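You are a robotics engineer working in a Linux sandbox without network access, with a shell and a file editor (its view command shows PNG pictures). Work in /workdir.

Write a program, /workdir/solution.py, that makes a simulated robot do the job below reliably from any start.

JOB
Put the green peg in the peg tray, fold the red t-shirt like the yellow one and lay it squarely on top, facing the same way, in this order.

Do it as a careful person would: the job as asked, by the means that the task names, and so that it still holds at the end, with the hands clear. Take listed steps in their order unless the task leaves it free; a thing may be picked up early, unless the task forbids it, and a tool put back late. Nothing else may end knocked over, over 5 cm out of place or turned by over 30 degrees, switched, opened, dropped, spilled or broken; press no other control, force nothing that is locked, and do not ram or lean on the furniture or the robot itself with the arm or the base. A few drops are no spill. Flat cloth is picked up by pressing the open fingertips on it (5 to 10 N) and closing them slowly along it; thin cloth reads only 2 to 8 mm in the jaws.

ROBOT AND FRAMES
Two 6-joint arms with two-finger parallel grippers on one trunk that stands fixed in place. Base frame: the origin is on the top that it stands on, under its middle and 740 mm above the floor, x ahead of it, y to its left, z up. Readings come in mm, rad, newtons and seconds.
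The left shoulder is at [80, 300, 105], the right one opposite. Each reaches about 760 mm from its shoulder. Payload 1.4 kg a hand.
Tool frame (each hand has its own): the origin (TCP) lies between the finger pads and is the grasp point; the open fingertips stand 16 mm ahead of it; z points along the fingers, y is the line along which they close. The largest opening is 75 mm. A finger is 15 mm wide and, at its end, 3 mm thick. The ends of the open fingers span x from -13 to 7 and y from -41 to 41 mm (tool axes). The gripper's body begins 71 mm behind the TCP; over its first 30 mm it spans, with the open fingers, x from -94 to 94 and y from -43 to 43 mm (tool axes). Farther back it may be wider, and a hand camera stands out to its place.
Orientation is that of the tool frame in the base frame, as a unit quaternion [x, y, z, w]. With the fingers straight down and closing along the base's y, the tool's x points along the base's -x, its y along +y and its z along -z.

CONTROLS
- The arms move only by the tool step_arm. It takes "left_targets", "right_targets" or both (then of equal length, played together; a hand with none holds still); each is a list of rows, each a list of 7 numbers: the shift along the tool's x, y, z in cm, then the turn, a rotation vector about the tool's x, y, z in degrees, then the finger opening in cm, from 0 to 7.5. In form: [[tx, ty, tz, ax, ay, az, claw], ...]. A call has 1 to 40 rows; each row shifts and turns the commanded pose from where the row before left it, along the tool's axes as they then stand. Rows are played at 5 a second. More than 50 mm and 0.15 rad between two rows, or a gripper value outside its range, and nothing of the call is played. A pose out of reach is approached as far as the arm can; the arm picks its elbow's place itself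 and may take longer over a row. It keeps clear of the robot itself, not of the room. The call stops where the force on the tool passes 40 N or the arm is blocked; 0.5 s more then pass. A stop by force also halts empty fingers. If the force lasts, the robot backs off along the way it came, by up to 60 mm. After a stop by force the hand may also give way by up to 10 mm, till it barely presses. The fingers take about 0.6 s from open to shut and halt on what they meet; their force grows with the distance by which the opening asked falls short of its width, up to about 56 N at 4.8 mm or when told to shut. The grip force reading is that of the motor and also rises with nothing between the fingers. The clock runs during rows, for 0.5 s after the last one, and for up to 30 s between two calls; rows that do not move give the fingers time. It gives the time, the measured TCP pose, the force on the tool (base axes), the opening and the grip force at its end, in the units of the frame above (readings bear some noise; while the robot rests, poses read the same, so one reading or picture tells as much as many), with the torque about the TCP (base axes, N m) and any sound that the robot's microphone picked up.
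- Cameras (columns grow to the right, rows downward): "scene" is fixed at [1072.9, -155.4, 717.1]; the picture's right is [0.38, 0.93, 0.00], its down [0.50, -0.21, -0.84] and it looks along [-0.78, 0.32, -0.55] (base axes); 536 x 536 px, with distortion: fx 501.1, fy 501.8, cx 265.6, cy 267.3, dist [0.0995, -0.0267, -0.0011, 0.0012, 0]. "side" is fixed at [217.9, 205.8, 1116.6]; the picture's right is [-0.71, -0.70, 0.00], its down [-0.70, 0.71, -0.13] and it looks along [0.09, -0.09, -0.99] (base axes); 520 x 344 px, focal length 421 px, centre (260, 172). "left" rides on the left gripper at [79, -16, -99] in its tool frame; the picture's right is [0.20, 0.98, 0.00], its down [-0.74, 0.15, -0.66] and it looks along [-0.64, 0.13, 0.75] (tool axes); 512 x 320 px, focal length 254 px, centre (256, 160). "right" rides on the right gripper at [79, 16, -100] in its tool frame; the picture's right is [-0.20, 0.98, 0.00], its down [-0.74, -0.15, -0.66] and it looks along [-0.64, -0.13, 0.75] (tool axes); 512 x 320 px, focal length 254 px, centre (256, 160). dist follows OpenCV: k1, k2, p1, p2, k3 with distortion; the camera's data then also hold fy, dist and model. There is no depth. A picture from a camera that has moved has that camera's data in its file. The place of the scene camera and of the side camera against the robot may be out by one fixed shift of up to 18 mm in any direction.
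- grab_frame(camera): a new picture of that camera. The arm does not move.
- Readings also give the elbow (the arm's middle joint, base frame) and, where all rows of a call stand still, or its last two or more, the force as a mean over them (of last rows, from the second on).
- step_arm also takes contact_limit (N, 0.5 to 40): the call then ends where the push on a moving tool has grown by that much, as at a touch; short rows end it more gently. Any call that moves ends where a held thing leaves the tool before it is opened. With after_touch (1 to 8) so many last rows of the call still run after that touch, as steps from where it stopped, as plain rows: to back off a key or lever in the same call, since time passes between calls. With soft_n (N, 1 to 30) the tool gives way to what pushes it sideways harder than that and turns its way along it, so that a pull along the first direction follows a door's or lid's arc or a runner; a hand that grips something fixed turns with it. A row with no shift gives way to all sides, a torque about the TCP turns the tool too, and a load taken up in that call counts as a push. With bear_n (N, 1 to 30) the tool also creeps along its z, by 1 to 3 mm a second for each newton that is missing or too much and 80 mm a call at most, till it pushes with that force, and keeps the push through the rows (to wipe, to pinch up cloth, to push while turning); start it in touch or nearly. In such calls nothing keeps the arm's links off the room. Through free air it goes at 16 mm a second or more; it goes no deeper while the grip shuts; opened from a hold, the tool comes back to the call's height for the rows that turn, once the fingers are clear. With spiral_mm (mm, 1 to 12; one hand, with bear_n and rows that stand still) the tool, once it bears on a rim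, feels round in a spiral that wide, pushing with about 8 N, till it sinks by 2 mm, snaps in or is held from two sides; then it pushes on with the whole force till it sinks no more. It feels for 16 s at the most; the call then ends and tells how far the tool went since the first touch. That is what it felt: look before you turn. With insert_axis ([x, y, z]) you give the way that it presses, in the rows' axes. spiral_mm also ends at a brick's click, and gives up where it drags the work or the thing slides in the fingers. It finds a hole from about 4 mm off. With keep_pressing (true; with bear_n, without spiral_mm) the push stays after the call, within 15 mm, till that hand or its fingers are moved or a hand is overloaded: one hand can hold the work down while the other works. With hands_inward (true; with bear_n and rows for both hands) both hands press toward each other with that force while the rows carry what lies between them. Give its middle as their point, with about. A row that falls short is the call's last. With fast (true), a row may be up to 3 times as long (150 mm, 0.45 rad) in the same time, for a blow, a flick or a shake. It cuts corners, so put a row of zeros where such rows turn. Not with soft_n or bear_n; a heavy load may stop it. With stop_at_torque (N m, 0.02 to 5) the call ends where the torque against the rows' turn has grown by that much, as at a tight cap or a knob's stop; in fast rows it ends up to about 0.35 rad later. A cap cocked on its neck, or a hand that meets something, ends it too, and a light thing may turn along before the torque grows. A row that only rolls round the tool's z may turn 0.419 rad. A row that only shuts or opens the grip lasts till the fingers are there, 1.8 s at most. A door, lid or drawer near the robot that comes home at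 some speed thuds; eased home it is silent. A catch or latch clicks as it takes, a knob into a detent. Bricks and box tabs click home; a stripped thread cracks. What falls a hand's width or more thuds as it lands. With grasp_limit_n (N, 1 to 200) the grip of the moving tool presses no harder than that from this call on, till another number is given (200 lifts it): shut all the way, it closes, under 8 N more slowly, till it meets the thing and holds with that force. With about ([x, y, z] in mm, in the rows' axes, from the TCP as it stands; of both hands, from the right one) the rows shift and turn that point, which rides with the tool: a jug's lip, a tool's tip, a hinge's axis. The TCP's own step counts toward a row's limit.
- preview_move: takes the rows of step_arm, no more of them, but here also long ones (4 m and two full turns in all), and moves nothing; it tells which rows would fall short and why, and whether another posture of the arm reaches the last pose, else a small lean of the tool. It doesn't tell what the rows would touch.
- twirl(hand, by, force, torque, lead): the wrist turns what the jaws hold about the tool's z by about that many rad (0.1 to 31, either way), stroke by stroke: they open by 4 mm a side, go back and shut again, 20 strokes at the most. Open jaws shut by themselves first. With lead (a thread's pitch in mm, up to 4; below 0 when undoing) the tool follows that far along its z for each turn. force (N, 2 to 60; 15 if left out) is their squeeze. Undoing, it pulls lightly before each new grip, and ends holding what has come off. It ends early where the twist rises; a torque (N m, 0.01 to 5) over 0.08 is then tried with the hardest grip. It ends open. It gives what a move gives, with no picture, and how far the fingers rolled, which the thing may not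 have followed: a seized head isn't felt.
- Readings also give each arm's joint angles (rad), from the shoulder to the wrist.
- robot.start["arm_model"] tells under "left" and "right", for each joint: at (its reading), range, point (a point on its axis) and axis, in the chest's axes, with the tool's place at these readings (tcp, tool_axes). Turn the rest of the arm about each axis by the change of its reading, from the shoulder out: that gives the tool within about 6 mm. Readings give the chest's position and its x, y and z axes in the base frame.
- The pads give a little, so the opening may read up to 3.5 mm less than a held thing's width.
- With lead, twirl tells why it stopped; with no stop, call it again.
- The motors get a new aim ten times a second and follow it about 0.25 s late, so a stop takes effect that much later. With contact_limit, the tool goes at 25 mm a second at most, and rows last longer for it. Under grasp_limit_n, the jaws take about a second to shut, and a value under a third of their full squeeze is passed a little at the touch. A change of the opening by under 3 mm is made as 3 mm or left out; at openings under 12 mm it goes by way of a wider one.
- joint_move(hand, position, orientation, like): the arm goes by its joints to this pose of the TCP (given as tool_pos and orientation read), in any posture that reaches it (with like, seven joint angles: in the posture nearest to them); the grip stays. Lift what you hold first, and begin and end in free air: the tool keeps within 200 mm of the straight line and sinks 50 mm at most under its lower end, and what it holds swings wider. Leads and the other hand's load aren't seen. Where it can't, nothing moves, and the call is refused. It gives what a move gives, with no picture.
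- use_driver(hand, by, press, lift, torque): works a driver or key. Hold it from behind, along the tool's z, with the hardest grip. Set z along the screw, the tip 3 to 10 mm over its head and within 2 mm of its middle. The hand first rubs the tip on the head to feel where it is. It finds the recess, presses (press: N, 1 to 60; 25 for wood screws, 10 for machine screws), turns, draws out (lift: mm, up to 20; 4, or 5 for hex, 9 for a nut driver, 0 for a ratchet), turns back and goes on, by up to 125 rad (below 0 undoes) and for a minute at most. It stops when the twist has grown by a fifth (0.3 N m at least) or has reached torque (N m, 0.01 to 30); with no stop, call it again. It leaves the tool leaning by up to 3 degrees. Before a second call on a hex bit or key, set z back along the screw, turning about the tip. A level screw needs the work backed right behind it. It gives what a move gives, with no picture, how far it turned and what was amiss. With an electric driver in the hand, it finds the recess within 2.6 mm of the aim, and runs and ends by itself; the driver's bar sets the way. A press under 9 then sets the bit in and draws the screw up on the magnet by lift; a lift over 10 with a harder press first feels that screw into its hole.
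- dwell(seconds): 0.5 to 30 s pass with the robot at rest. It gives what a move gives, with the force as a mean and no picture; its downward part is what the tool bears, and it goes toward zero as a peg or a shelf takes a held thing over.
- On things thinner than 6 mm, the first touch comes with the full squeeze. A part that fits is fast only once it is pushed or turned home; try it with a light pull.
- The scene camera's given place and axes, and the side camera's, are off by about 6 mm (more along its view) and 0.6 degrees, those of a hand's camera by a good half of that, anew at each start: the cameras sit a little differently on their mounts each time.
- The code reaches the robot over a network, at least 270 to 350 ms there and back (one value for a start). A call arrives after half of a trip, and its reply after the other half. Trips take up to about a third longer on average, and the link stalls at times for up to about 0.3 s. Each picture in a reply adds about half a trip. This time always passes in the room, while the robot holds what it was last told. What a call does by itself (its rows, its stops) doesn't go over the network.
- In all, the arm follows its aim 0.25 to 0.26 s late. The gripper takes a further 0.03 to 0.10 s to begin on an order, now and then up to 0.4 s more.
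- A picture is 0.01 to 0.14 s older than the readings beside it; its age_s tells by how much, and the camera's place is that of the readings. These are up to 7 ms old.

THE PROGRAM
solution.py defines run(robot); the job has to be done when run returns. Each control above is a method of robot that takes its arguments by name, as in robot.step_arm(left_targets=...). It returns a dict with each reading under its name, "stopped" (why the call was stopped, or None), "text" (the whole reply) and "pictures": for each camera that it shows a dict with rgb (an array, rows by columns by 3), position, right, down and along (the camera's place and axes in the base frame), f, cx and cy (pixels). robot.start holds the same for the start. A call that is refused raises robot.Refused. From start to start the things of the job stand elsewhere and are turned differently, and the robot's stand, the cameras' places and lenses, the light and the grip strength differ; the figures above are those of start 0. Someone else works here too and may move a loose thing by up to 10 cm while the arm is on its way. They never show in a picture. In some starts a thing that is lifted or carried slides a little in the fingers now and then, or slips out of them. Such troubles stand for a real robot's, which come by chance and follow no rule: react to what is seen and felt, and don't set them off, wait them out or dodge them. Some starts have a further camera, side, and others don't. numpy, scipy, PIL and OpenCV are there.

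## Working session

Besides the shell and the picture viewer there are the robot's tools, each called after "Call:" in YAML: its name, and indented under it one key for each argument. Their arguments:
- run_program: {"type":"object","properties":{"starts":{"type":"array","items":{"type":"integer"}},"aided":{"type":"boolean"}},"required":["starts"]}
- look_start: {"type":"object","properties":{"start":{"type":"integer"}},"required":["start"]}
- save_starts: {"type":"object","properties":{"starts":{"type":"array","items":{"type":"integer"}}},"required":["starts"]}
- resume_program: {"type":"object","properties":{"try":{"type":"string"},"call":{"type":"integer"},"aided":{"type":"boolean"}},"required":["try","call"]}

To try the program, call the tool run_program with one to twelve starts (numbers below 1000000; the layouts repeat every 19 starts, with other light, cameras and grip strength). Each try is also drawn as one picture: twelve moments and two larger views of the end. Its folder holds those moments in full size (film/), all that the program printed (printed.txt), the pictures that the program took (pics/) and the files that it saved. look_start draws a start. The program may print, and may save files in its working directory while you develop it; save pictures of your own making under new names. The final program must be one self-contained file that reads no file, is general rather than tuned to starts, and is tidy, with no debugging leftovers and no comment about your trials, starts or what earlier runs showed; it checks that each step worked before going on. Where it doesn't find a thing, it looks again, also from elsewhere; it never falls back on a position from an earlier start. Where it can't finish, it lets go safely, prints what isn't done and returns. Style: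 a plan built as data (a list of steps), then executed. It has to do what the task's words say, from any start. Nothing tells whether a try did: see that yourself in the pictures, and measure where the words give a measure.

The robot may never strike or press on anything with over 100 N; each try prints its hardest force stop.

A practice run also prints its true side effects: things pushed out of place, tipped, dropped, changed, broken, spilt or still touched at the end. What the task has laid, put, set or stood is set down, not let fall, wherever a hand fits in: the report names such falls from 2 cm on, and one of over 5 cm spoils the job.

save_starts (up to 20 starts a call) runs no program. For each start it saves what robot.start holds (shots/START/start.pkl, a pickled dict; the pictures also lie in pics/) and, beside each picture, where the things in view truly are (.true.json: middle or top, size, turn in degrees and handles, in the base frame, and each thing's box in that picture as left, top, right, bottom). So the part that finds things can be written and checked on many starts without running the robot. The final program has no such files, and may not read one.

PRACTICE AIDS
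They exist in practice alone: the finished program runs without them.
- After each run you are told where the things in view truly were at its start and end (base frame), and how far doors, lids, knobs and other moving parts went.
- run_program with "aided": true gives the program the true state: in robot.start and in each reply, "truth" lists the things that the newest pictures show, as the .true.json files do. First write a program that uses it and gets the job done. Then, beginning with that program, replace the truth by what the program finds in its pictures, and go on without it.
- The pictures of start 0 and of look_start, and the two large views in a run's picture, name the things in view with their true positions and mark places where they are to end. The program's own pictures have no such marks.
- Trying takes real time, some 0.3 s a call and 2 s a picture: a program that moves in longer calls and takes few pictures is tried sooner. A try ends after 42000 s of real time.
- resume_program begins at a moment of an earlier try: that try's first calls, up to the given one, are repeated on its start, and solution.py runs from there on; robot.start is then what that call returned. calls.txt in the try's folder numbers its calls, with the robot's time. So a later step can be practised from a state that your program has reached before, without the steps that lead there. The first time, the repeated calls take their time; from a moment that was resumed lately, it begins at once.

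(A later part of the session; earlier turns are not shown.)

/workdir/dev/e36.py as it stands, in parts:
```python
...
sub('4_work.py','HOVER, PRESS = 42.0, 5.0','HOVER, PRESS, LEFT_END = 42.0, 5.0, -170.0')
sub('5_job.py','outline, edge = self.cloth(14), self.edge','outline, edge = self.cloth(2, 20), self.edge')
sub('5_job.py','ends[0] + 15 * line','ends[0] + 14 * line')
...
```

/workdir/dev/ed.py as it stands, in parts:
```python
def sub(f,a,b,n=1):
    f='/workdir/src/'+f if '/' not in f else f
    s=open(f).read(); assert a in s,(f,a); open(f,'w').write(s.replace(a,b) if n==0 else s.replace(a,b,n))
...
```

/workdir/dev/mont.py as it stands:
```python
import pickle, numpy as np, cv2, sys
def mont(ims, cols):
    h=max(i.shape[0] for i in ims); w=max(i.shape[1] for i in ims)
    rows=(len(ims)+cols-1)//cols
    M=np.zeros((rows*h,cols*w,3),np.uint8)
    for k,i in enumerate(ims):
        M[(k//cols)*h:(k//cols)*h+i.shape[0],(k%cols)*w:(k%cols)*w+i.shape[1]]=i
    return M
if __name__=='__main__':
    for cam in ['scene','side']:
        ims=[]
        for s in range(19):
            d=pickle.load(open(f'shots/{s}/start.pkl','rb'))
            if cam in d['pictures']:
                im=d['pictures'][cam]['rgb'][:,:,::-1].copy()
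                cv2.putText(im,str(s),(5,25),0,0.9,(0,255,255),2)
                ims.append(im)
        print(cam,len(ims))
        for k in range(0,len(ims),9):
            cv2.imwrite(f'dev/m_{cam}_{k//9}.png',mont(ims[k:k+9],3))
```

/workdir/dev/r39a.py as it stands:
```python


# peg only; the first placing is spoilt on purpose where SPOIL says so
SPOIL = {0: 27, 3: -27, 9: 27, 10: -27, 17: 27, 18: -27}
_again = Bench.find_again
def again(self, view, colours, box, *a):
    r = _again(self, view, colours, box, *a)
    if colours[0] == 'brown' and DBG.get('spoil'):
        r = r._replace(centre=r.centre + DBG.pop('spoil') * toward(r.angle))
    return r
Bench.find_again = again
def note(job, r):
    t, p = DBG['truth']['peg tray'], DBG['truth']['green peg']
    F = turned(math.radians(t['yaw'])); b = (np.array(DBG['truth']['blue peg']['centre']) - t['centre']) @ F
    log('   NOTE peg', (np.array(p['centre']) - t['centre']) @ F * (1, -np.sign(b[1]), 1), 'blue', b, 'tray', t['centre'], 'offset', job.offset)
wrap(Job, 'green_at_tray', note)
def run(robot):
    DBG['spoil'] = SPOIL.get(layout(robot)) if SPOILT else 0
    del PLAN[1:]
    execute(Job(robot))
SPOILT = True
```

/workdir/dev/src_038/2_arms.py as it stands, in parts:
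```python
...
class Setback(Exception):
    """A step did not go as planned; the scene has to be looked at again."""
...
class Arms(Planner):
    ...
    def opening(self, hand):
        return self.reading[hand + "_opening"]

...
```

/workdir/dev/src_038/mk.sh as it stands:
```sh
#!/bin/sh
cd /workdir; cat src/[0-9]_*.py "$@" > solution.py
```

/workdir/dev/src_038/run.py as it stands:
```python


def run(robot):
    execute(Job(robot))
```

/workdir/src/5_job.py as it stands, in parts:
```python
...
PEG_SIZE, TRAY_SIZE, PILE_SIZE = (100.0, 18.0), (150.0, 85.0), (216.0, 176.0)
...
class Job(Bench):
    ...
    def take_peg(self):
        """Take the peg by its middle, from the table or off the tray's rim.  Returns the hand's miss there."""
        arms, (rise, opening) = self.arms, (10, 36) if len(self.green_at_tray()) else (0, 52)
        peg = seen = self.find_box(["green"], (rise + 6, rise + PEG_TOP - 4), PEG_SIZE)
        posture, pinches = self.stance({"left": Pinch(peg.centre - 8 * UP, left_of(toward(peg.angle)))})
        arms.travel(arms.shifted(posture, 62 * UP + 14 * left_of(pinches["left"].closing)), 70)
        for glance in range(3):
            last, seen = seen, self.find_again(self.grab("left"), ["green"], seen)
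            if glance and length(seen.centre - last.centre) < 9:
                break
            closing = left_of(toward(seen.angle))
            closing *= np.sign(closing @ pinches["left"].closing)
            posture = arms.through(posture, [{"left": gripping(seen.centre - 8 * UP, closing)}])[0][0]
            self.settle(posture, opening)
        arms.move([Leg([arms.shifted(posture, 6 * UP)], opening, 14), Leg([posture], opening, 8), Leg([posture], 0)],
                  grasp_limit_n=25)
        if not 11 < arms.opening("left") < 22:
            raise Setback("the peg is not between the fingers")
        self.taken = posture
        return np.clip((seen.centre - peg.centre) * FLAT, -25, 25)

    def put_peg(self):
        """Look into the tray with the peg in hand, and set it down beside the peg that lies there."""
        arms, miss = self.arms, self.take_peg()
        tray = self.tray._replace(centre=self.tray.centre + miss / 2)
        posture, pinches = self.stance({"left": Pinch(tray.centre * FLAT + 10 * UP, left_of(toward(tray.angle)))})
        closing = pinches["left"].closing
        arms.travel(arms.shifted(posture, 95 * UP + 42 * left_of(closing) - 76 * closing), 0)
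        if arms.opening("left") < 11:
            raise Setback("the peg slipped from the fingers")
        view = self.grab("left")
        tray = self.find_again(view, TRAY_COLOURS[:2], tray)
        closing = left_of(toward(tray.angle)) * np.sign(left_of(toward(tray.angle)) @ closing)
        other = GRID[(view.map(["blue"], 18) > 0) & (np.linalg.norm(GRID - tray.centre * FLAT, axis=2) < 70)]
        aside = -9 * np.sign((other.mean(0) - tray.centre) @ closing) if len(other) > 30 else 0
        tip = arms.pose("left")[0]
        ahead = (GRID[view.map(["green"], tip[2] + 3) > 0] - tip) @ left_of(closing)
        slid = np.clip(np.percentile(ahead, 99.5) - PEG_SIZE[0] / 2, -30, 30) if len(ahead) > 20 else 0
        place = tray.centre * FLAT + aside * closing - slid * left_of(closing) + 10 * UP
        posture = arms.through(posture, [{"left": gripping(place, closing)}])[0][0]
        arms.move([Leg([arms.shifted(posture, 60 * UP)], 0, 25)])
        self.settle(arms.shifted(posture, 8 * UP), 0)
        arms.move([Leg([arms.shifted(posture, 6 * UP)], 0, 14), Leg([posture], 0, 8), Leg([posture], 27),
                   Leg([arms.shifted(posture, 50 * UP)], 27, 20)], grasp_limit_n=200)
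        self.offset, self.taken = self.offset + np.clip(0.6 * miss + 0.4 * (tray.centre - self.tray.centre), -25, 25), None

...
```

Call:
run_program:
  starts: [561,436,434,247,250,256]
  aided: true

```text
start 561: the program ran to its end; ended at 71 s after 35 calls; force stops 0; side effects: none; picture: runs/040_start561/film.png
truly, at the start (base frame, mm): green peg middle [196.0, -209.0, 8.0], turned 64.0 degrees; peg tray top [485.0, 513.0, 5.0], turned 62.0 degrees; red t-shirt middle [347.0, 131.0, 26.0], its own corners (two of the hem, then the upper outer ends) [[336.0, 147.0, 1.0], [332.0, 80.0, 1.0], [330.0, 38.0, 5.0], [334.0, 229.0, 1.0]], the middle of its top edge [283.0, 36.0, 1.0], 24% lying open; folded yellow t-shirt middle [562.0, 252.0, 31.0], turned 49.0 degrees; folded blue t-shirt middle [558.0, 249.0, 10.0], turned 47.0 degrees; peg tray middle [485.0, 513.0, 15.0], turned 62.0 degrees; blue peg middle [468.0, 528.0, 13.0], turned 65.0 degrees
truly, at the end (base frame, mm): green peg middle [499.0, 508.0, 13.0], turned -115.0 degrees; peg tray top [486.0, 513.0, 5.0], turned 64.0 degrees; red t-shirt middle [347.0, 131.0, 26.0], its own corners (two of the hem, then the upper outer ends) [[336.0, 147.0, 1.0], [332.0, 80.0, 1.0], [330.0, 38.0, 5.0], [334.0, 229.0, 1.0]], the middle of its top edge [283.0, 36.0, 1.0], 24% lying open; blue peg middle [467.0, 528.0, 13.0], turned 65.0 degrees; peg tray middle [486.0, 513.0, 15.0], turned 64.0 degrees
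Done.

start 436: the program ran to its end; ended at 153 s after 74 calls; force stops 0; side effects: wj peg tray was pushed out of place; picture: runs/040_start436/film.png
truly, at the start (base frame, mm): green peg middle [191.0, 6.0, 8.0], turned -164.0 degrees; peg tray top [427.0, 518.0, 5.0], turned 10.0 degrees; red t-shirt middle [399.0, 123.0, 26.0], its own corners (two of the hem, then the upper outer ends) [[398.0, 142.0, 1.0], [359.0, 88.0, 1.0], [335.0, 54.0, 5.0], [439.0, 211.0, 1.0]], the middle of its top edge [294.0, 77.0, 1.0], 24% lying open; folded yellow t-shirt middle [565.0, 259.0, 31.0], turned 47.0 degrees; folded blue t-shirt middle [564.0, 255.0, 10.0], turned 45.0 degrees; peg tray middle [427.0, 518.0, 15.0], turned 10.0 degrees; blue peg middle [428.0, 541.0, 13.0], turned 13.0 degrees
truly, at the end (base frame, mm): green peg middle [432.0, 624.0, 26.0], turned -159.0 degrees; peg tray top [448.0, 661.0, 5.0], turned 20.0 degrees; red t-shirt middle [399.0, 123.0, 26.0], its own corners (two of the hem, then the upper outer ends) [[398.0, 142.0, 1.0], [359.0, 88.0, 1.0], [335.0, 54.0, 5.0], [439.0, 211.0, 1.0]], the middle of its top edge [294.0, 77.0, 1.0], 24% lying open; blue peg middle [444.0, 683.0, 13.0], turned 23.0 degrees; peg tray middle [448.0, 661.0, 15.0], turned 20.0 degrees
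Not done: put the green peg in the tray (it did not come out right).

start 434: the program ran to its end; ended at 46 s after 21 calls; force stops 0; side effects: none; picture: runs/040_start434/film.png
truly, at the start (base frame, mm): green peg middle [233.0, -151.0, 8.0], turned -134.0 degrees; peg tray top [401.0, 396.0, 5.0], turned 48.0 degrees; red t-shirt middle [354.0, 79.0, 26.0], its own corners (two of the hem, then the upper outer ends) [[345.0, 96.0, 1.0], [333.0, 30.0, 1.0], [326.0, -12.0, 5.0], [353.0, 178.0, 1.0]], the middle of its top edge [279.0, -8.0, 1.0], 24% lying open; peg tray middle [401.0, 396.0, 15.0], turned 48.0 degrees; blue peg middle [388.0, 415.0, 13.0], turned 51.0 degrees; folded yellow t-shirt middle [578.0, 270.0, 31.0], turned 44.0 degrees; folded blue t-shirt middle [578.0, 267.0, 10.0], turned 42.0 degrees
truly, at the end (base frame, mm): green peg middle [411.0, 384.0, 13.0], turned -132.0 degrees; peg tray top [401.0, 396.0, 5.0], turned 48.0 degrees; red t-shirt middle [354.0, 79.0, 26.0], its own corners (two of the hem, then the upper outer ends) [[345.0, 96.0, 1.0], [333.0, 30.0, 1.0], [326.0, -12.0, 5.0], [353.0, 178.0, 1.0]], the middle of its top edge [279.0, -8.0, 1.0], 24% lying open; blue peg middle [388.0, 415.0, 13.0], turned 51.0 degrees; peg tray middle [401.0, 396.0, 15.0], turned 48.0 degrees
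Done.

start 247: the program ran to its end; ended at 76 s after 35 calls; force stops 0; side effects: none; picture: runs/040_start247/film.png
truly, at the start (base frame, mm): green peg middle [252.0, -82.0, 8.0], turned 65.0 degrees; peg tray top [421.0, 533.0, 5.0], turned 42.0 degrees; red t-shirt middle [318.0, 105.0, 26.0], its own corners (two of the hem, then the upper outer ends) [[306.0, 119.0, 1.0], [310.0, 52.0, 1.0], [313.0, 10.0, 5.0], [293.0, 200.0, 1.0]], the middle of its top edge [266.0, 2.0, 1.0], 24% lying open; folded yellow t-shirt middle [606.0, 292.0, 31.0], turned 46.0 degrees; folded blue t-shirt middle [605.0, 289.0, 10.0], turned 43.0 degrees; peg tray middle [421.0, 533.0, 15.0], turned 42.0 degrees; blue peg middle [410.0, 552.0, 13.0], turned 45.0 degrees
truly, at the end (base frame, mm): green peg middle [424.0, 518.0, 13.0], turned -136.0 degrees; peg tray top [421.0, 533.0, 5.0], turned 42.0 degrees; red t-shirt middle [318.0, 105.0, 26.0], its own corners (two of the hem, then the upper outer ends) [[306.0, 119.0, 1.0], [310.0, 52.0, 1.0], [313.0, 10.0, 5.0], [293.0, 200.0, 1.0]], the middle of its top edge [266.0, 2.0, 1.0], 24% lying open; blue peg middle [410.0, 552.0, 13.0], turned 45.0 degrees; peg tray middle [421.0, 533.0, 15.0], turned 42.0 degrees
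Done.

start 250: the program ran to its end; ended at 68 s after 33 calls; force stops 0; side effects: none; picture: runs/040_start250/film.png
truly, at the start (base frame, mm): green peg middle [315.0, -24.0, 8.0], turned 12.0 degrees; peg tray top [390.0, 568.0, 5.0], turned 9.0 degrees; red t-shirt middle [294.0, 173.0, 26.0], its own corners (two of the hem, then the upper outer ends) [[281.0, 187.0, 1.0], [284.0, 121.0, 1.0], [287.0, 78.0, 5.0], [270.0, 269.0, 1.0]], the middle of its top edge [241.0, 71.0, 1.0], 24% lying open; peg tray middle [390.0, 568.0, 15.0], turned 9.0 degrees; folded yellow t-shirt middle [660.0, 421.0, 31.0], turned 41.0 degrees; folded blue t-shirt middle [661.0, 420.0, 10.0], turned 39.0 degrees; blue peg middle [391.0, 590.0, 13.0], turned 12.0 degrees
truly, at the end (base frame, mm): green peg middle [377.0, 545.0, 13.0], turned 8.0 degrees; peg tray top [390.0, 565.0, 5.0], turned 8.0 degrees; red t-shirt middle [294.0, 173.0, 26.0], its own corners (two of the hem, then the upper outer ends) [[281.0, 187.0, 1.0], [284.0, 121.0, 1.0], [287.0, 78.0, 5.0], [270.0, 269.0, 1.0]], the middle of its top edge [241.0, 71.0, 1.0], 24% lying open; blue peg middle [392.0, 588.0, 13.0], turned 11.0 degrees; peg tray middle [390.0, 565.0, 15.0], turned 8.0 degrees
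Done.

start 256: the program ran to its end; ended at 76 s after 38 calls; force stops 0; side effects: none; picture: runs/040_start256/film.png
truly, at the start (base frame, mm): green peg middle [317.0, -69.0, 8.0], turned -4.0 degrees; peg tray top [485.0, 485.0, 5.0], turned 32.0 degrees; red t-shirt middle [353.0, 203.0, 26.0], its own corners (two of the hem, then the upper outer ends) [[342.0, 218.0, 1.0], [336.0, 152.0, 1.0], [334.0, 110.0, 5.0], [341.0, 301.0, 1.0]], the middle of its top edge [287.0, 109.0, 1.0], 24% lying open; peg tray middle [485.0, 485.0, 15.0], turned 32.0 degrees; blue peg middle [477.0, 506.0, 13.0], turned 35.0 degrees; folded yellow t-shirt middle [676.0, 366.0, 31.0], turned 45.0 degrees; folded blue t-shirt middle [675.0, 363.0, 10.0], turned 43.0 degrees
truly, at the end (base frame, mm): green peg middle [486.0, 478.0, 13.0], turned 31.0 degrees; peg tray top [489.0, 487.0, 5.0], turned 31.0 degrees; red t-shirt middle [353.0, 203.0, 26.0], its own corners (two of the hem, then the upper outer ends) [[342.0, 218.0, 1.0], [336.0, 152.0, 1.0], [334.0, 110.0, 5.0], [341.0, 301.0, 1.0]], the middle of its top edge [287.0, 109.0, 1.0], 24% lying open; blue peg middle [481.0, 508.0, 13.0], turned 33.0 degrees; peg tray middle [489.0, 487.0, 15.0], turned 31.0 degrees
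Done.
```

```bash
cd /workdir && for s in 561 247 250 256; do echo == $s; grep "NOTE\|SETB" runs/040_start$s/log.txt | sed 's/  */ /g' | uniq; done; echo; grep "NOTE\|SETB\|again\|box \['green\|left at" runs/040_start436/log.txt | sed 's/  */ /g; s/jerr.*tilt/tilt/; s/array//g; s/np.float64//g' | uniq | cut -c1-150 | sed -n 14,62p; python3 - <<'E'
import cv2,glob,sys; sys.path.insert(0,'dev')
from mont import mont
fs=[f for f in sorted(glob.glob('runs/040_start436/pics/*.png')) if ('left' in f or 'side' in f) and int(f.split('/')[-1][:3])>17]
ims=[]
for f in fs[:12]:
    im=cv2.resize(cv2.imread(f),(480,300)); cv2.putText(im,f.split('/')[-1],(5,15),0,.5,(0,255,255),1); ims.append(im)
cv2.imwrite('dev/a.png',mont(ims,4))
E
```

```text
== 561
 NOTE peg [-773.2 83.8 -7. ] blue [ 5.3 22.1 -2. ] tray [485.0, 513.0, 15.0] offset [0. 0. 0.]
 NOTE peg [-20.6 16.6 11. ] blue [ 5.3 22.1 -2. ] tray [485.0, 513.0, 15.0] offset [-16.7 -17.2 0. ]
 NOTE peg [ 1.2 13.9 -2. ] blue [ 5.2 23.7 -2. ] tray [486.0, 513.0, 15.0] offset [ -9.9 -17.6 0. ]
== 247
 NOTE peg [-537.1 344. -7. ] blue [ 4.5 21.5 -2. ] tray [421.0, 533.0, 15.0] offset [0. 0. 0.]
 NOTE peg [30.5 14. 12. ] blue [ 4.5 21.5 -2. ] tray [421.0, 533.0, 15.0] offset [0.8 4.6 0. ]
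 NOTE peg [-7.8 13.2 -2. ] blue [ 4.5 21.5 -2. ] tray [421.0, 533.0, 15.0] offset [0.4 5. 0. ]
== 250
 NOTE peg [-166.7 573. -7. ] blue [ 4.4 21.6 -2. ] tray [390.0, 568.0, 15.0] offset [0. 0. 0.]
 NOTE peg [-30.1 17.5 12. ] blue [ 5.4 21.4 -2. ] tray [389.0, 568.0, 15.0] offset [-12.7 -1.5 0. ]
 NOTE peg [-15.7 18. -2. ] blue [ 5.2 22.5 -2. ] tray [390.0, 565.0, 15.0] offset [ -2.7 -15.5 0. ]
== 256
 NOTE peg [-436. 380.8 -7. ] blue [ 4.3 22. -2. ] tray [485.0, 485.0, 15.0] offset [0. 0. 0.]
 NOTE peg [23.3 5.8 11. ] blue [ 4.8 21.6 -2. ] tray [489.0, 487.0, 15.0] offset [9.3 8.6 0. ]
 NOTE peg [-7.2 6.2 -2. ] blue [ 4. 22.1 -2. ] tray [489.0, 487.0, 15.0] offset [-4.3 13.8 0. ]

 left at [640.7 62.7 38.6] err [ 0.9 -3.9 0.6] tilt 1 open 15.4 F [1. 0.7 1.8]
 left at [638.3 69. 52.7] err [-1.5 2.5 -7.3] tilt 2 open 26.9 F [ 0.1 -0.6 -3.3]
 left at [471.7 307.4 237.4] err [-5.7 1. 4.4] tilt 46 open 26.9 F [1.2 1.3 3.8]
 NOTE peg [-30.1 18.6 12. ] blue [ 5.4 22.4 -2. ] tray [427.0, 517.0, 15.0] offset [-13.2 17.8 0. ]
 box ['green'] Box(centre=([620., 68., 22.]), angle=(-0.603121897591528), size=(100.0, 18.0))
 left at [609.8 75.6 75.6] err [ 1.3 -0.3 -0.4] tilt 1 open 69.5 F [ 0.2 -0.2 2.7]
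 again ['green'] (([6., 2., 0.]), -4)
 left at [625.3 67.2 43.1] err [-0.7 -2.8 -0.9] tilt 1 open 36.3 F [-0.9 -0.2 2.4]
 again ['green'] (([ 6., -4., 0.]), 0)
 left at [622.4 74.8 10.9] err [-3.6 4.8 -3.1] tilt 1 open 21.2 F [-2.7 -1.8 2.5]
 left at [582.1 33.9 97.7] err [-0.5 2.1 -7.3] tilt 2 open 21.2 F [1.5 0.6 0.4]
 again ('brown', 'blue') (([30., 11., 0.]), 0)
 left at [673.9 98.7 62.9] err [-6. -1.1 -7.1] tilt 2 open 21.2 F [-7.9 -5.9 -4. ]
 left at [678.3 104.7 43.9] err [-1.5 4.9 -4.1] tilt 1 open 21.2 F [-5.2 -2.8 -2.4]
 left at [676.3 98.1 35.6] err [-3.6 -1.7 -2.4] tilt 2 open 21.2 F [6.1 3.6 0.7]
 left at [680. 97.7 52.1] err [ 0.1 -2.1 -7.9] tilt 2 open 26.9 F [ 1. 0.2 -2.2]
 left at [470.5 305.3 233.9] err [-7. -1.1 0.9] tilt 45 open 26.9 F [ 0.3 -0.2 2.8]
 NOTE peg [-28.4 27.7 12. ] blue [ 4.6 21.5 -2. ] tray [439.0, 586.0, 15.0] offset [ 8.4 20.6 0. ]
 box ['green'] Box(centre=([696., 104., 22.]), angle=(-0.6141824716518175), size=(100.0, 18.0))
 left at [681.3 115.7 69.7] err [-3.2 3.6 -6.3] tilt 3 open 69.7 F [-5.3 -3.9 -2. ]
 again ['green'] (([-10., -8., 0.]), 2)
 left at [678.9 99.8 41.3] err [-7.1 3.8 -2.7] tilt 2 open 36.3 F [-9.4 -5.6 -2.9]
 left at [684.5 93.4 32.5] err [-1.5 -2.6 -1.5] tilt 1 open 36.3 F [0.8 1.8 2. ]
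 again ['green'] (([0., 0., 0.]), -6)
 left at [686.9 97.2 10.3] err [ 0.9 1.2 -3.7] tilt 1 open 21.2 F [ 1.7 2.2 -1.3]
 left at [650. 69.1 96.5] err [-1.9 -1. -8.5] tilt 5 open 21.2 F [6.4 4.2 2.1]
 again ('brown', 'blue') (([23., 18., 0.]), 4)
 left at [749.6 137.3 63. ] err [-2. -1.3 -7. ] tilt 17 open 21.2 F [-6.3 -6.2 -3.3]
 left at [749.7 140.7 41.7] err [-1.9 2.1 -6.3] tilt 14 open 21.2 F [-2.5 -1.1 -0.1]
 left at [755.3 133.9 66. ] err [ 3.7 -4.7 6. ] tilt 18 open 26.9 F [4.5 2.6 1.5]
 left at [473.7 302.9 239.4] err [-3.7 -3.4 6.4] tilt 47 open 26.9 F [ 1. -0.4 3.2]
 NOTE peg [-28.4 27.9 12. ] blue [ 3.6 21.9 -2. ] tray [451.0, 663.0, 15.0] offset [ 9.6 21.4 0. ]
 box ['green'] None
 SETBACK act nothing green of the right size is in view
 left at [473.2 14.7 217.6] err [-4.2 -2.5 -2.4] tilt 18 open 0.0 F [-0.5 1.6 2.5]
 left at [301.6 -98.7 216.7] err [ 1.2 -2.3 -3.3] tilt 18 open 0.0 F [1.3 0.3 1.5]
 left at [138.1 -73.7 216.3] err [-4.1 2.1 -3.7] tilt 18 open 0.0 F [0.4 0.7 2.7]
 left at [474.5 306.4 236.3] err [-2.9 0. 3.3] tilt 46 open 0.0 F [1. 0.2 4.6]
 NOTE peg [-28.4 27.9 12. ] blue [ 3.6 21.9 -2. ] tray [451.0, 663.0, 15.0] offset [ 9.6 21.4 0. ]
 box ['green'] Box(centre=([750., 174., 22.]), angle=(-0.6665435476341384), size=(100.0, 18.0))
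 left at [738.5 183. 69. ] err [-0.5 0.4 -7. ] tilt 16 open 70.2 F [-5.2 -5.9 -2.3]
 again ['green'] (([ -2., -38., 0.]), 12)
 left at [749.7 135.9 47. ] err [ 1.7 -0.1 3. ] tilt 14 open 36.1 F [-6.1 -4.4 -1. ]
 again ['green'] (([4., 4., 0.]), -4)
 left at [746.7 137.7 11.9] err [-1.3 1.7 -2.1] tilt 11 open 21.2 F [-3. -1.9 0.6]
 left at [717. 101.1 98.1] err [-6.2 -6.2 -6.9] tilt 22 open 21.2 F [5.6 4.9 1. ]
 again ('brown', 'blue') None
 SETBACK act the brown thing is not where it was
 left at [744. 137.6 12.4] err [-4. 1.6 -1.6] tilt 10 open 21.2 F [-9.1 -6.6 -1.5]
```

View /workdir/dev/a.png

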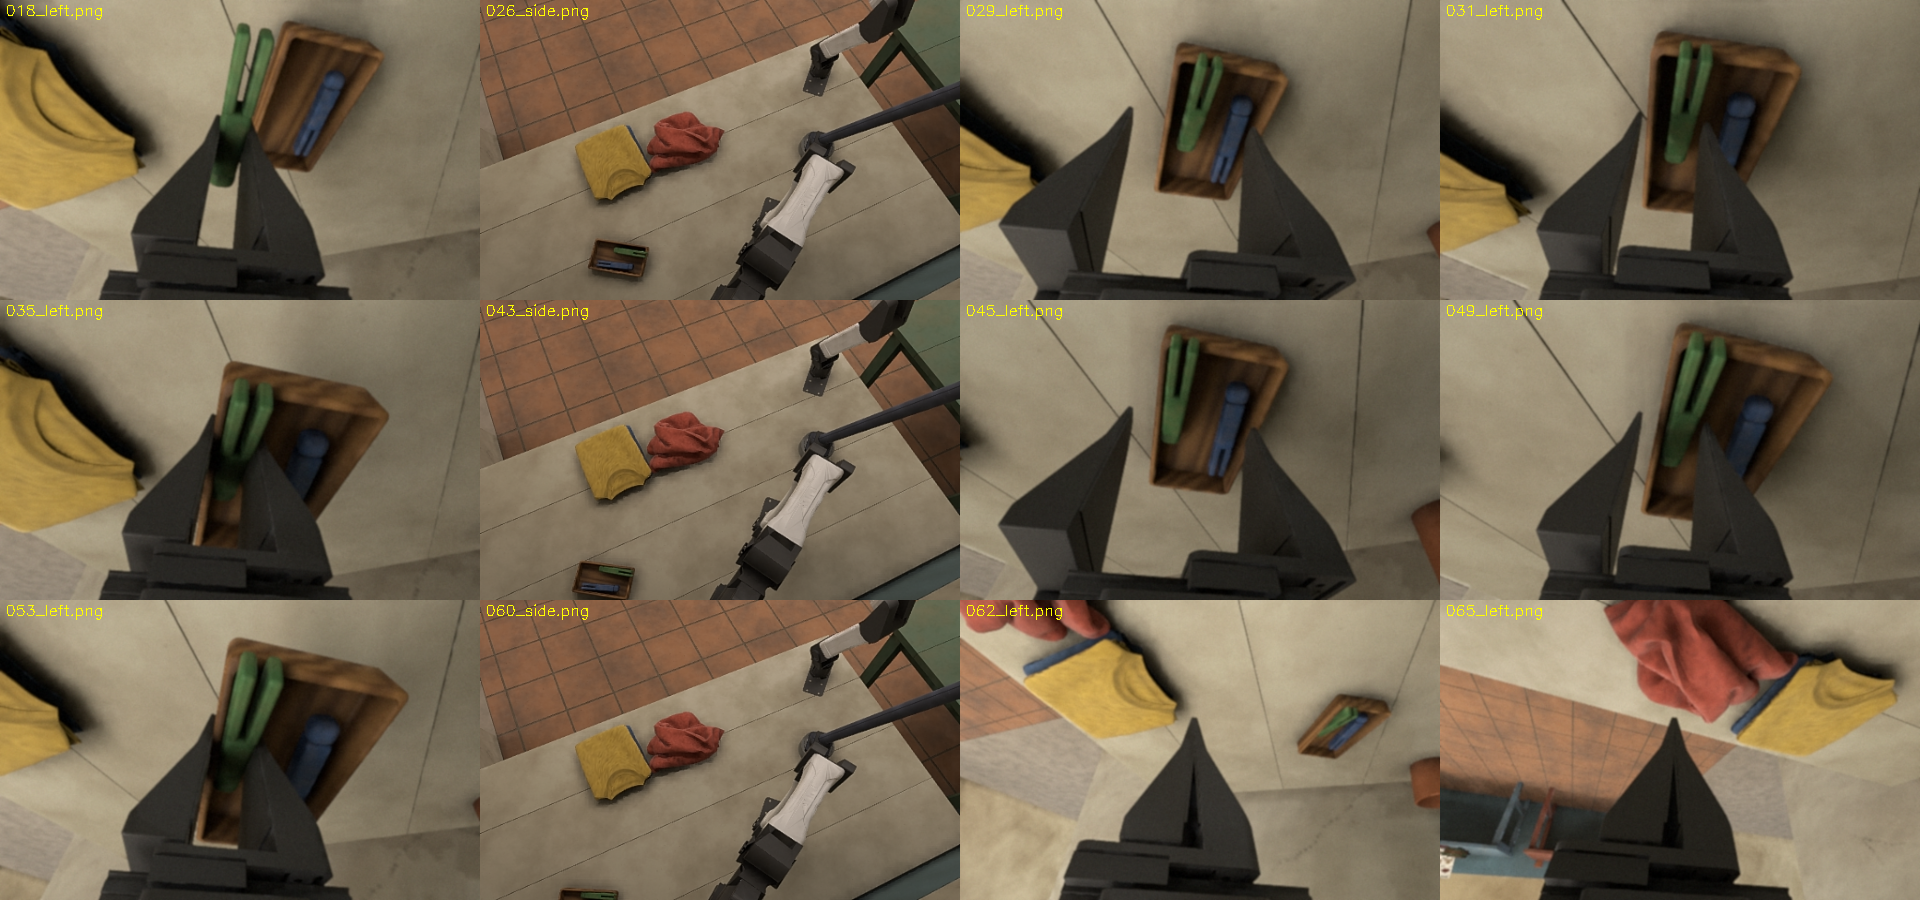

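```bash
cd /workdir && for f in runs/0{22,24,26,33,35,36,39}_start*/log.txt; do grep "left at" $f | head -14 | grep -o "open 1[0-9]\.[0-9]\|open 2[0-4]\.[0-9]" | head -1; done | sort | uniq -c | tr '\n' ' '; python3 - <<'E'
import sys; sys.path.insert(0,'dev')
from ed import *
sub('5_job.py','(10, 36) if','(10, 32) if')
sub('5_job.py','''        if not 11 < arms.opening("left") < 22:
            raise Setback("the peg is not between the fingers")''','''        if not 11 < arms.opening("left") < PEG_SIZE[1] + 1:
            raise Setback("the fingers do not hold just the peg")''')
E
sed -i 's/^SPOIL = .*/SPOIL = {18: -27}/' dev/r39a.py; src/mk.sh src/dbg.py dev/r39a.py
```

```text
      3 open 15.2       2 open 15.3      17 open 15.4      17 open 15.5      21 open 15.6       9 open 15.7       1 open 15.8 
```

Call:
run_program:
  starts: [561,436,247,250,256,248,253,271,423,424,433,142]
  aided: true

```text
start 561: the program ran to its end; ended at 48 s after 20 calls; force stops 0; side effects: none; picture: runs/041_start561/film.png
truly, at the start (base frame, mm): green peg middle [196.0, -209.0, 8.0], turned 64.0 degrees; peg tray top [485.0, 513.0, 5.0], turned 62.0 degrees; red t-shirt middle [347.0, 131.0, 26.0], its own corners (two of the hem, then the upper outer ends) [[336.0, 147.0, 1.0], [332.0, 80.0, 1.0], [330.0, 38.0, 5.0], [334.0, 229.0, 1.0]], the middle of its top edge [283.0, 36.0, 1.0], 24% lying open; folded yellow t-shirt middle [562.0, 252.0, 31.0], turned 49.0 degrees; folded blue t-shirt middle [558.0, 249.0, 10.0], turned 47.0 degrees; peg tray middle [485.0, 513.0, 15.0], turned 62.0 degrees; blue peg middle [468.0, 528.0, 13.0], turned 65.0 degrees
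truly, at the end (base frame, mm): green peg middle [500.0, 505.0, 13.0], turned -120.0 degrees; peg tray top [485.0, 513.0, 5.0], turned 62.0 degrees; red t-shirt middle [347.0, 131.0, 26.0], its own corners (two of the hem, then the upper outer ends) [[336.0, 147.0, 1.0], [332.0, 80.0, 1.0], [330.0, 38.0, 5.0], [334.0, 229.0, 1.0]], the middle of its top edge [283.0, 36.0, 1.0], 24% lying open; blue peg middle [468.0, 528.0, 13.0], turned 65.0 degrees; peg tray middle [485.0, 513.0, 15.0], turned 62.0 degrees
Done.

start 436: the program ran to its end; ended at 88 s after 46 calls; force stops 0; side effects: none; picture: runs/041_start436/film.png
truly, at the start (base frame, mm): green peg middle [191.0, 6.0, 8.0], turned -164.0 degrees; peg tray top [427.0, 518.0, 5.0], turned 10.0 degrees; red t-shirt middle [399.0, 123.0, 26.0], its own corners (two of the hem, then the upper outer ends) [[398.0, 142.0, 1.0], [359.0, 88.0, 1.0], [335.0, 54.0, 5.0], [439.0, 211.0, 1.0]], the middle of its top edge [294.0, 77.0, 1.0], 24% lying open; folded yellow t-shirt middle [565.0, 259.0, 31.0], turned 47.0 degrees; folded blue t-shirt middle [564.0, 255.0, 10.0], turned 45.0 degrees; peg tray middle [427.0, 518.0, 15.0], turned 10.0 degrees; blue peg middle [428.0, 541.0, 13.0], turned 13.0 degrees
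truly, at the end (base frame, mm): green peg middle [426.0, 508.0, 13.0], turned -171.0 degrees; peg tray top [427.0, 519.0, 5.0], turned 10.0 degrees; red t-shirt middle [399.0, 123.0, 26.0], its own corners (two of the hem, then the upper outer ends) [[398.0, 142.0, 1.0], [359.0, 88.0, 1.0], [335.0, 54.0, 5.0], [439.0, 211.0, 1.0]], the middle of its top edge [294.0, 77.0, 1.0], 24% lying open; blue peg middle [428.0, 541.0, 13.0], turned 13.0 degrees; peg tray middle [427.0, 519.0, 15.0], turned 10.0 degrees
Done.

start 247: the program ran to its end; ended at 49 s after 21 calls; force stops 0; side effects: none; picture: runs/041_start247/film.png
truly, at the start (base frame, mm): green peg middle [252.0, -82.0, 8.0], turned 65.0 degrees; peg tray top [421.0, 533.0, 5.0], turned 42.0 degrees; red t-shirt middle [318.0, 105.0, 26.0], its own corners (two of the hem, then the upper outer ends) [[306.0, 119.0, 1.0], [310.0, 52.0, 1.0], [313.0, 10.0, 5.0], [293.0, 200.0, 1.0]], the middle of its top edge [266.0, 2.0, 1.0], 24% lying open; folded yellow t-shirt middle [606.0, 292.0, 31.0], turned 46.0 degrees; folded blue t-shirt middle [605.0, 289.0, 10.0], turned 43.0 degrees; peg tray middle [421.0, 533.0, 15.0], turned 42.0 degrees; blue peg middle [410.0, 552.0, 13.0], turned 45.0 degrees
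truly, at the end (base frame, mm): green peg middle [428.0, 523.0, 13.0], turned -138.0 degrees; peg tray top [421.0, 533.0, 5.0], turned 42.0 degrees; red t-shirt middle [318.0, 105.0, 26.0], its own corners (two of the hem, then the upper outer ends) [[306.0, 119.0, 1.0], [310.0, 52.0, 1.0], [313.0, 10.0, 5.0], [293.0, 200.0, 1.0]], the middle of its top edge [266.0, 2.0, 1.0], 24% lying open; blue peg middle [410.0, 552.0, 13.0], turned 45.0 degrees; peg tray middle [421.0, 533.0, 15.0], turned 42.0 degrees
Done.

start 250: the program ran to its end; ended at 44 s after 20 calls; force stops 0; side effects: none; picture: runs/041_start250/film.png
truly, at the start (base frame, mm): green peg middle [315.0, -24.0, 8.0], turned 12.0 degrees; peg tray top [390.0, 568.0, 5.0], turned 9.0 degrees; red t-shirt middle [294.0, 173.0, 26.0], its own corners (two of the hem, then the upper outer ends) [[281.0, 187.0, 1.0], [284.0, 121.0, 1.0], [287.0, 78.0, 5.0], [270.0, 269.0, 1.0]], the middle of its top edge [241.0, 71.0, 1.0], 24% lying open; peg tray middle [390.0, 568.0, 15.0], turned 9.0 degrees; folded yellow t-shirt middle [660.0, 421.0, 31.0], turned 41.0 degrees; folded blue t-shirt middle [661.0, 420.0, 10.0], turned 39.0 degrees; blue peg middle [391.0, 590.0, 13.0], turned 12.0 degrees
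truly, at the end (base frame, mm): green peg middle [384.0, 549.0, 13.0], turned 6.0 degrees; peg tray top [390.0, 567.0, 5.0], turned 9.0 degrees; red t-shirt middle [294.0, 173.0, 26.0], its own corners (two of the hem, then the upper outer ends) [[281.0, 187.0, 1.0], [284.0, 121.0, 1.0], [287.0, 78.0, 5.0], [270.0, 269.0, 1.0]], the middle of its top edge [241.0, 71.0, 1.0], 24% lying open; blue peg middle [391.0, 590.0, 13.0], turned 12.0 degrees; peg tray middle [390.0, 567.0, 15.0], turned 9.0 degrees
Done.

start 256: the program ran to its end; ended at 47 s after 21 calls; force stops 0; side effects: none; picture: runs/041_start256/film.png
truly, at the start (base frame, mm): green peg middle [317.0, -69.0, 8.0], turned -4.0 degrees; peg tray top [485.0, 485.0, 5.0], turned 32.0 degrees; red t-shirt middle [353.0, 203.0, 26.0], its own corners (two of the hem, then the upper outer ends) [[342.0, 218.0, 1.0], [336.0, 152.0, 1.0], [334.0, 110.0, 5.0], [341.0, 301.0, 1.0]], the middle of its top edge [287.0, 109.0, 1.0], 24% lying open; peg tray middle [485.0, 485.0, 15.0], turned 32.0 degrees; blue peg middle [477.0, 506.0, 13.0], turned 35.0 degrees; folded yellow t-shirt middle [676.0, 366.0, 31.0], turned 45.0 degrees; folded blue t-shirt middle [675.0, 363.0, 10.0], turned 43.0 degrees
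truly, at the end (base frame, mm): green peg middle [488.0, 482.0, 13.0], turned 32.0 degrees; peg tray top [485.0, 485.0, 5.0], turned 32.0 degrees; red t-shirt middle [353.0, 203.0, 26.0], its own corners (two of the hem, then the upper outer ends) [[342.0, 218.0, 1.0], [336.0, 152.0, 1.0], [334.0, 110.0, 5.0], [341.0, 301.0, 1.0]], the middle of its top edge [287.0, 109.0, 1.0], 24% lying open; blue peg middle [475.0, 509.0, 13.0], turned 33.0 degrees; peg tray middle [485.0, 485.0, 15.0], turned 32.0 degrees
Done.

start 248: the program ran to its end; ended at 44 s after 20 calls; force stops 0; side effects: none; picture: runs/041_start248/film.png
truly, at the start (base frame, mm): green peg middle [206.0, -194.0, 8.0], turned 13.0 degrees; peg tray top [354.0, 400.0, 5.0], turned 45.0 degrees; red t-shirt middle [334.0, 126.0, 26.0], its own corners (two of the hem, then the upper outer ends) [[331.0, 145.0, 1.0], [298.0, 87.0, 1.0], [278.0, 50.0, 5.0], [365.0, 220.0, 1.0]], the middle of its top edge [235.0, 68.0, 1.0], 24% lying open; peg tray middle [354.0, 400.0, 15.0], turned 45.0 degrees; blue peg middle [342.0, 420.0, 13.0], turned 48.0 degrees; folded yellow t-shirt middle [573.0, 264.0, 31.0], turned 41.0 degrees; folded blue t-shirt middle [575.0, 263.0, 10.0], turned 38.0 degrees
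truly, at the end (base frame, mm): green peg middle [363.0, 388.0, 13.0], turned 46.0 degrees; peg tray top [354.0, 400.0, 5.0], turned 45.0 degrees; red t-shirt middle [334.0, 126.0, 26.0], its own corners (two of the hem, then the upper outer ends) [[331.0, 145.0, 1.0], [298.0, 87.0, 1.0], [278.0, 50.0, 5.0], [365.0, 220.0, 1.0]], the middle of its top edge [235.0, 68.0, 1.0], 24% lying open; blue peg middle [342.0, 420.0, 13.0], turned 48.0 degrees; peg tray middle [354.0, 400.0, 15.0], turned 45.0 degrees
Done.

start 253: the program ran to its end; ended at 47 s after 20 calls; force stops 0; side effects: none; picture: runs/041_start253/film.png
truly, at the start (base frame, mm): green peg middle [191.0, -144.0, 8.0], turned 41.0 degrees; peg tray top [422.0, 605.0, 5.0], turned 17.0 degrees; red t-shirt middle [394.0, 234.0, 26.0], its own corners (two of the hem, then the upper outer ends) [[389.0, 253.0, 1.0], [361.0, 192.0, 1.0], [344.0, 153.0, 5.0], [416.0, 331.0, 1.0]], the middle of its top edge [300.0, 168.0, 1.0], 24% lying open; folded yellow t-shirt middle [658.0, 424.0, 31.0], turned 53.0 degrees; folded blue t-shirt middle [652.0, 419.0, 10.0], turned 50.0 degrees; peg tray middle [422.0, 605.0, 15.0], turned 17.0 degrees; blue peg middle [420.0, 627.0, 13.0], turned 20.0 degrees
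truly, at the end (base frame, mm): green peg middle [423.0, 600.0, 13.0], turned -165.0 degrees; peg tray top [422.0, 605.0, 5.0], turned 17.0 degrees; red t-shirt middle [394.0, 234.0, 26.0], its own corners (two of the hem, then the upper outer ends) [[389.0, 253.0, 1.0], [361.0, 192.0, 1.0], [344.0, 153.0, 5.0], [416.0, 331.0, 1.0]], the middle of its top edge [300.0, 168.0, 1.0], 24% lying open; blue peg middle [420.0, 629.0, 13.0], turned 20.0 degrees; peg tray middle [422.0, 605.0, 15.0], turned 17.0 degrees
Done.

start 271: the program ran to its end; ended at 44 s after 20 calls; force stops 0; side effects: none; picture: runs/041_start271/film.png
truly, at the start (base frame, mm): green peg middle [181.0, -95.0, 8.0], turned 174.0 degrees; peg tray top [321.0, 423.0, 5.0], turned 76.0 degrees; red t-shirt middle [230.0, 71.0, 26.0], its own corners (two of the hem, then the upper outer ends) [[219.0, 87.0, 1.0], [213.0, 20.0, 1.0], [210.0, -22.0, 5.0], [219.0, 169.0, 1.0]], the middle of its top edge [163.0, -23.0, 1.0], 24% lying open; folded yellow t-shirt middle [541.0, 309.0, 31.0], turned 52.0 degrees; folded blue t-shirt middle [536.0, 304.0, 10.0], turned 50.0 degrees; peg tray middle [321.0, 423.0, 15.0], turned 76.0 degrees; blue peg middle [301.0, 433.0, 13.0], turned 79.0 degrees
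truly, at the end (base frame, mm): green peg middle [332.0, 418.0, 13.0], turned -104.0 degrees; peg tray top [321.0, 423.0, 5.0], turned 76.0 degrees; red t-shirt middle [230.0, 71.0, 26.0], its own corners (two of the hem, then the upper outer ends) [[219.0, 87.0, 1.0], [213.0, 20.0, 1.0], [210.0, -22.0, 5.0], [219.0, 169.0, 1.0]], the middle of its top edge [163.0, -23.0, 1.0], 24% lying open; blue peg middle [301.0, 433.0, 13.0], turned 79.0 degrees; peg tray middle [321.0, 423.0, 15.0], turned 76.0 degrees
Done.

start 423: the program ran to its end; ended at 42 s after 19 calls; force stops 0; side effects: none; picture: runs/041_start423/film.png
truly, at the start (base frame, mm): green peg middle [181.0, -95.0, 8.0], turned 174.0 degrees; peg tray top [321.0, 423.0, 5.0], turned 76.0 degrees; red t-shirt middle [230.0, 71.0, 26.0], its own corners (two of the hem, then the upper outer ends) [[219.0, 87.0, 1.0], [213.0, 20.0, 1.0], [210.0, -22.0, 5.0], [219.0, 169.0, 1.0]], the middle of its top edge [163.0, -23.0, 1.0], 24% lying open; folded yellow t-shirt middle [541.0, 309.0, 31.0], turned 52.0 degrees; folded blue t-shirt middle [536.0, 304.0, 10.0], turned 50.0 degrees; peg tray middle [321.0, 423.0, 15.0], turned 76.0 degrees; blue peg middle [301.0, 433.0, 13.0], turned 79.0 degrees
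truly, at the end (base frame, mm): green peg middle [333.0, 416.0, 13.0], turned -103.0 degrees; peg tray top [321.0, 423.0, 5.0], turned 76.0 degrees; red t-shirt middle [230.0, 71.0, 26.0], its own corners (two of the hem, then the upper outer ends) [[219.0, 87.0, 1.0], [213.0, 20.0, 1.0], [210.0, -22.0, 5.0], [219.0, 169.0, 1.0]], the middle of its top edge [163.0, -23.0, 1.0], 24% lying open; blue peg middle [301.0, 433.0, 13.0], turned 79.0 degrees; peg tray middle [321.0, 423.0, 15.0], turned 76.0 degrees
Done.

start 424: the program ran to its end; ended at 48 s after 21 calls; force stops 0; side effects: none; picture: runs/041_start424/film.png
truly, at the start (base frame, mm): green peg middle [191.0, -144.0, 8.0], turned 41.0 degrees; peg tray top [422.0, 605.0, 5.0], turned 17.0 degrees; red t-shirt middle [394.0, 234.0, 26.0], its own corners (two of the hem, then the upper outer ends) [[389.0, 253.0, 1.0], [361.0, 192.0, 1.0], [344.0, 153.0, 5.0], [416.0, 331.0, 1.0]], the middle of its top edge [300.0, 168.0, 1.0], 24% lying open; folded yellow t-shirt middle [658.0, 424.0, 31.0], turned 53.0 degrees; folded blue t-shirt middle [652.0, 419.0, 10.0], turned 50.0 degrees; peg tray middle [422.0, 605.0, 15.0], turned 17.0 degrees; blue peg middle [420.0, 627.0, 13.0], turned 20.0 degrees
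truly, at the end (base frame, mm): green peg middle [424.0, 599.0, 13.0], turned -163.0 degrees; peg tray top [422.0, 605.0, 5.0], turned 17.0 degrees; red t-shirt middle [394.0, 234.0, 26.0], its own corners (two of the hem, then the upper outer ends) [[389.0, 253.0, 1.0], [361.0, 192.0, 1.0], [344.0, 153.0, 5.0], [416.0, 331.0, 1.0]], the middle of its top edge [300.0, 168.0, 1.0], 24% lying open; blue peg middle [420.0, 628.0, 13.0], turned 20.0 degrees; peg tray middle [422.0, 605.0, 15.0], turned 17.0 degrees
Done.

start 433: the program ran to its end; ended at 46 s after 21 calls; force stops 0; side effects: none; picture: runs/041_start433/film.png
truly, at the start (base frame, mm): green peg middle [247.0, -120.0, 8.0], turned -99.0 degrees; peg tray top [412.0, 441.0, 5.0], turned 23.0 degrees; red t-shirt middle [297.0, 48.0, 26.0], its own corners (two of the hem, then the upper outer ends) [[283.0, 61.0, 1.0], [293.0, -5.0, 1.0], [300.0, -47.0, 5.0], [264.0, 141.0, 1.0]], the middle of its top edge [255.0, -58.0, 1.0], 24% lying open; peg tray middle [412.0, 441.0, 15.0], turned 23.0 degrees; folded yellow t-shirt middle [557.0, 251.0, 31.0], turned 50.0 degrees; blue peg middle [408.0, 463.0, 13.0], turned 26.0 degrees; folded blue t-shirt middle [552.0, 247.0, 10.0], turned 48.0 degrees
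truly, at the end (base frame, mm): green peg middle [414.0, 428.0, 13.0], turned 25.0 degrees; peg tray top [412.0, 441.0, 5.0], turned 23.0 degrees; red t-shirt middle [297.0, 48.0, 26.0], its own corners (two of the hem, then the upper outer ends) [[283.0, 61.0, 1.0], [293.0, -5.0, 1.0], [300.0, -47.0, 5.0], [264.0, 141.0, 1.0]], the middle of its top edge [255.0, -58.0, 1.0], 24% lying open; blue peg middle [408.0, 463.0, 13.0], turned 26.0 degrees; peg tray middle [412.0, 441.0, 15.0], turned 23.0 degrees
Done.

start 142: the program ran to its end; ended at 46 s after 21 calls; force stops 0; side effects: none; picture: runs/041_start142/film.png
truly, at the start (base frame, mm): green peg middle [317.0, -69.0, 8.0], turned -4.0 degrees; peg tray top [485.0, 485.0, 5.0], turned 32.0 degrees; red t-shirt middle [353.0, 203.0, 26.0], its own corners (two of the hem, then the upper outer ends) [[342.0, 218.0, 1.0], [336.0, 152.0, 1.0], [334.0, 110.0, 5.0], [341.0, 301.0, 1.0]], the middle of its top edge [287.0, 109.0, 1.0], 24% lying open; peg tray middle [485.0, 485.0, 15.0], turned 32.0 degrees; blue peg middle [477.0, 506.0, 13.0], turned 35.0 degrees; folded yellow t-shirt middle [676.0, 366.0, 31.0], turned 45.0 degrees; folded blue t-shirt middle [675.0, 363.0, 10.0], turned 43.0 degrees
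truly, at the end (base frame, mm): green peg middle [486.0, 481.0, 13.0], turned 33.0 degrees; peg tray top [485.0, 485.0, 5.0], turned 32.0 degrees; red t-shirt middle [353.0, 203.0, 26.0], its own corners (two of the hem, then the upper outer ends) [[342.0, 218.0, 1.0], [336.0, 152.0, 1.0], [334.0, 110.0, 5.0], [341.0, 301.0, 1.0]], the middle of its top edge [287.0, 109.0, 1.0], 24% lying open; blue peg middle [475.0, 509.0, 13.0], turned 35.0 degrees; peg tray middle [485.0, 485.0, 15.0], turned 32.0 degrees
Done.
```

```bash
cd /workdir && for d in runs/041_start*; do echo -n "${d#*start} "; grep "NOTE" $d/log.txt | sed 's/  */ /g' | tail -1 | cut -c1-60; done; grep "NOTE\|SETB" runs/041_start436/log.txt | uniq | cut -c1-100
```

```text
142  NOTE peg [-1.3 3.9 -2. ] blue [ 4.2 25.7 -2. ] tray [485.0,
247  NOTE peg [-1.5 12.1 -2. ] blue [ 4.5 21.5 -2. ] tray [421.0
248  NOTE peg [-2.1 14.8 -2. ] blue [ 5.7 22.6 -2. ] tray [354.0
250  NOTE peg [-8.7 16.8 -2. ] blue [ 4.6 22.6 -2. ] tray [390.0
253  NOTE peg [-0.5 5.1 -2. ] blue [ 5.1 23.5 -2. ] tray [422.0,
256  NOTE peg [ 1. 4.1 -2. ] blue [ 4.2 25.7 -2. ] tray [485.0, 
271  NOTE peg [-2.2 11.9 -2. ] blue [ 4.9 21.8 -2. ] tray [321.0
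423  NOTE peg [-3.9 13.3 -2. ] blue [ 4.9 21.8 -2. ] tray [321.0
424  NOTE peg [ 0.2 6.3 -2. ] blue [ 4.8 22.6 -2. ] tray [422.0,
433  NOTE peg [-3.2 12.7 -2. ] blue [ 4.9 21.8 -2. ] tray [412.0
436  NOTE peg [-2.9 10.7 -2. ] blue [ 4.8 21.5 -2. ] tray [427.0
561  NOTE peg [-0. 17. -2.] blue [ 5.3 22.1 -2. ] tray [485.0, 5
   NOTE peg [-321.3  463.2   -7. ] blue [ 5.  22.5 -2. ] tray [427.0, 518.0, 15.0] offset [0. 0. 0.]
   NOTE peg [-30.6  18.   12. ] blue [ 4.8 21.5 -2. ] tray [427.0, 518.0, 15.0] offset [-12.   18.6 
   NOTE peg [-17.4  12.2  -2. ] blue [ 4.8 21.5 -2. ] tray [427.0, 519.0, 15.0] offset [-2.  13.4  0
   NOTE peg [-2.9 10.7 -2. ] blue [ 4.8 21.5 -2. ] tray [427.0, 519.0, 15.0] offset [-8. 15.  0.]
```

```bash
cd /workdir && sed -i 's/aside = -9 \* np.sign/aside = -10 * np.sign/' src/5_job.py && src/mk.sh src/dbg.py dev/r21.py && (timeout 560 python3 dev/fake2.py $(seq 0 18) 2>&1 | grep "WARN\|SETB\|SHORT\|Not done\|Error" | cut -c1-160 | sort | uniq -c | head -20); src/mk.sh src/run.py; wc -l solution.py; python3 -m pyflakes solution.py 2>&1 | head; awk 'length>132' solution.py | wc -l; sed -n 1,22p solution.py
```

```text
      1 WARN open_heap OWN right [  22.2 -287.7  122.3]
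1339 solution.py
python3.13: No module named pyflakes
2
"""Put the green peg in its tray, then fold the red t-shirt and lay it on the pile.

Lengths are in mm.  All places are in the table's frame: the base frame turned so that ALONG runs
along the table's front edge, toward the pile, and INWARD away from that edge.  A hand's place is
that of its fingertips.
"""
import contextlib
import itertools
import math
import re
from collections import namedtuple

import cv2
import numpy as np
from scipy import ndimage
from scipy.spatial.transform import Rotation

# ---------------------------------------------------------------------------------- geometry

ALONG, INWARD, UP = np.eye(3)
FLAT = np.array([1.0, 1.0, 0.0])
```

```bash
cd /workdir && rm -rf dev/src_042 && cp -r src dev/src_042 && cp solution.py dev/solution_042.py; awk 'length>132 {print FNR": "$0}' solution.py; grep -n "print(\|open(\|truth" solution.py
```

```text
1160:                    "left": Pinch(sleeve + 20 * inward_at(outline, sleeve) + 2 * UP, left_of(line), 46, 8 * inward_at(outline, sleeve))}
1197:                         -part * bearing(up), hinge=across) for part, height in ((0, 50), (0.05, 120), (0.3, 200), (0.7, 255), (1, 252))]
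742:    def footprint(self, colours, heights, views=None, gaps=1):
754:            field = self.footprint(colours, heights, views, 7) * (GRID[..., :2] > (LEFT_END, self.edge)).all(2)
771:        outlines = blobs(self.footprint(["red"], heights or [3]), 8000)
1116:    def heap_is_open(self):
1335:    print("\n".join(undone.values()) or "Done.")
```

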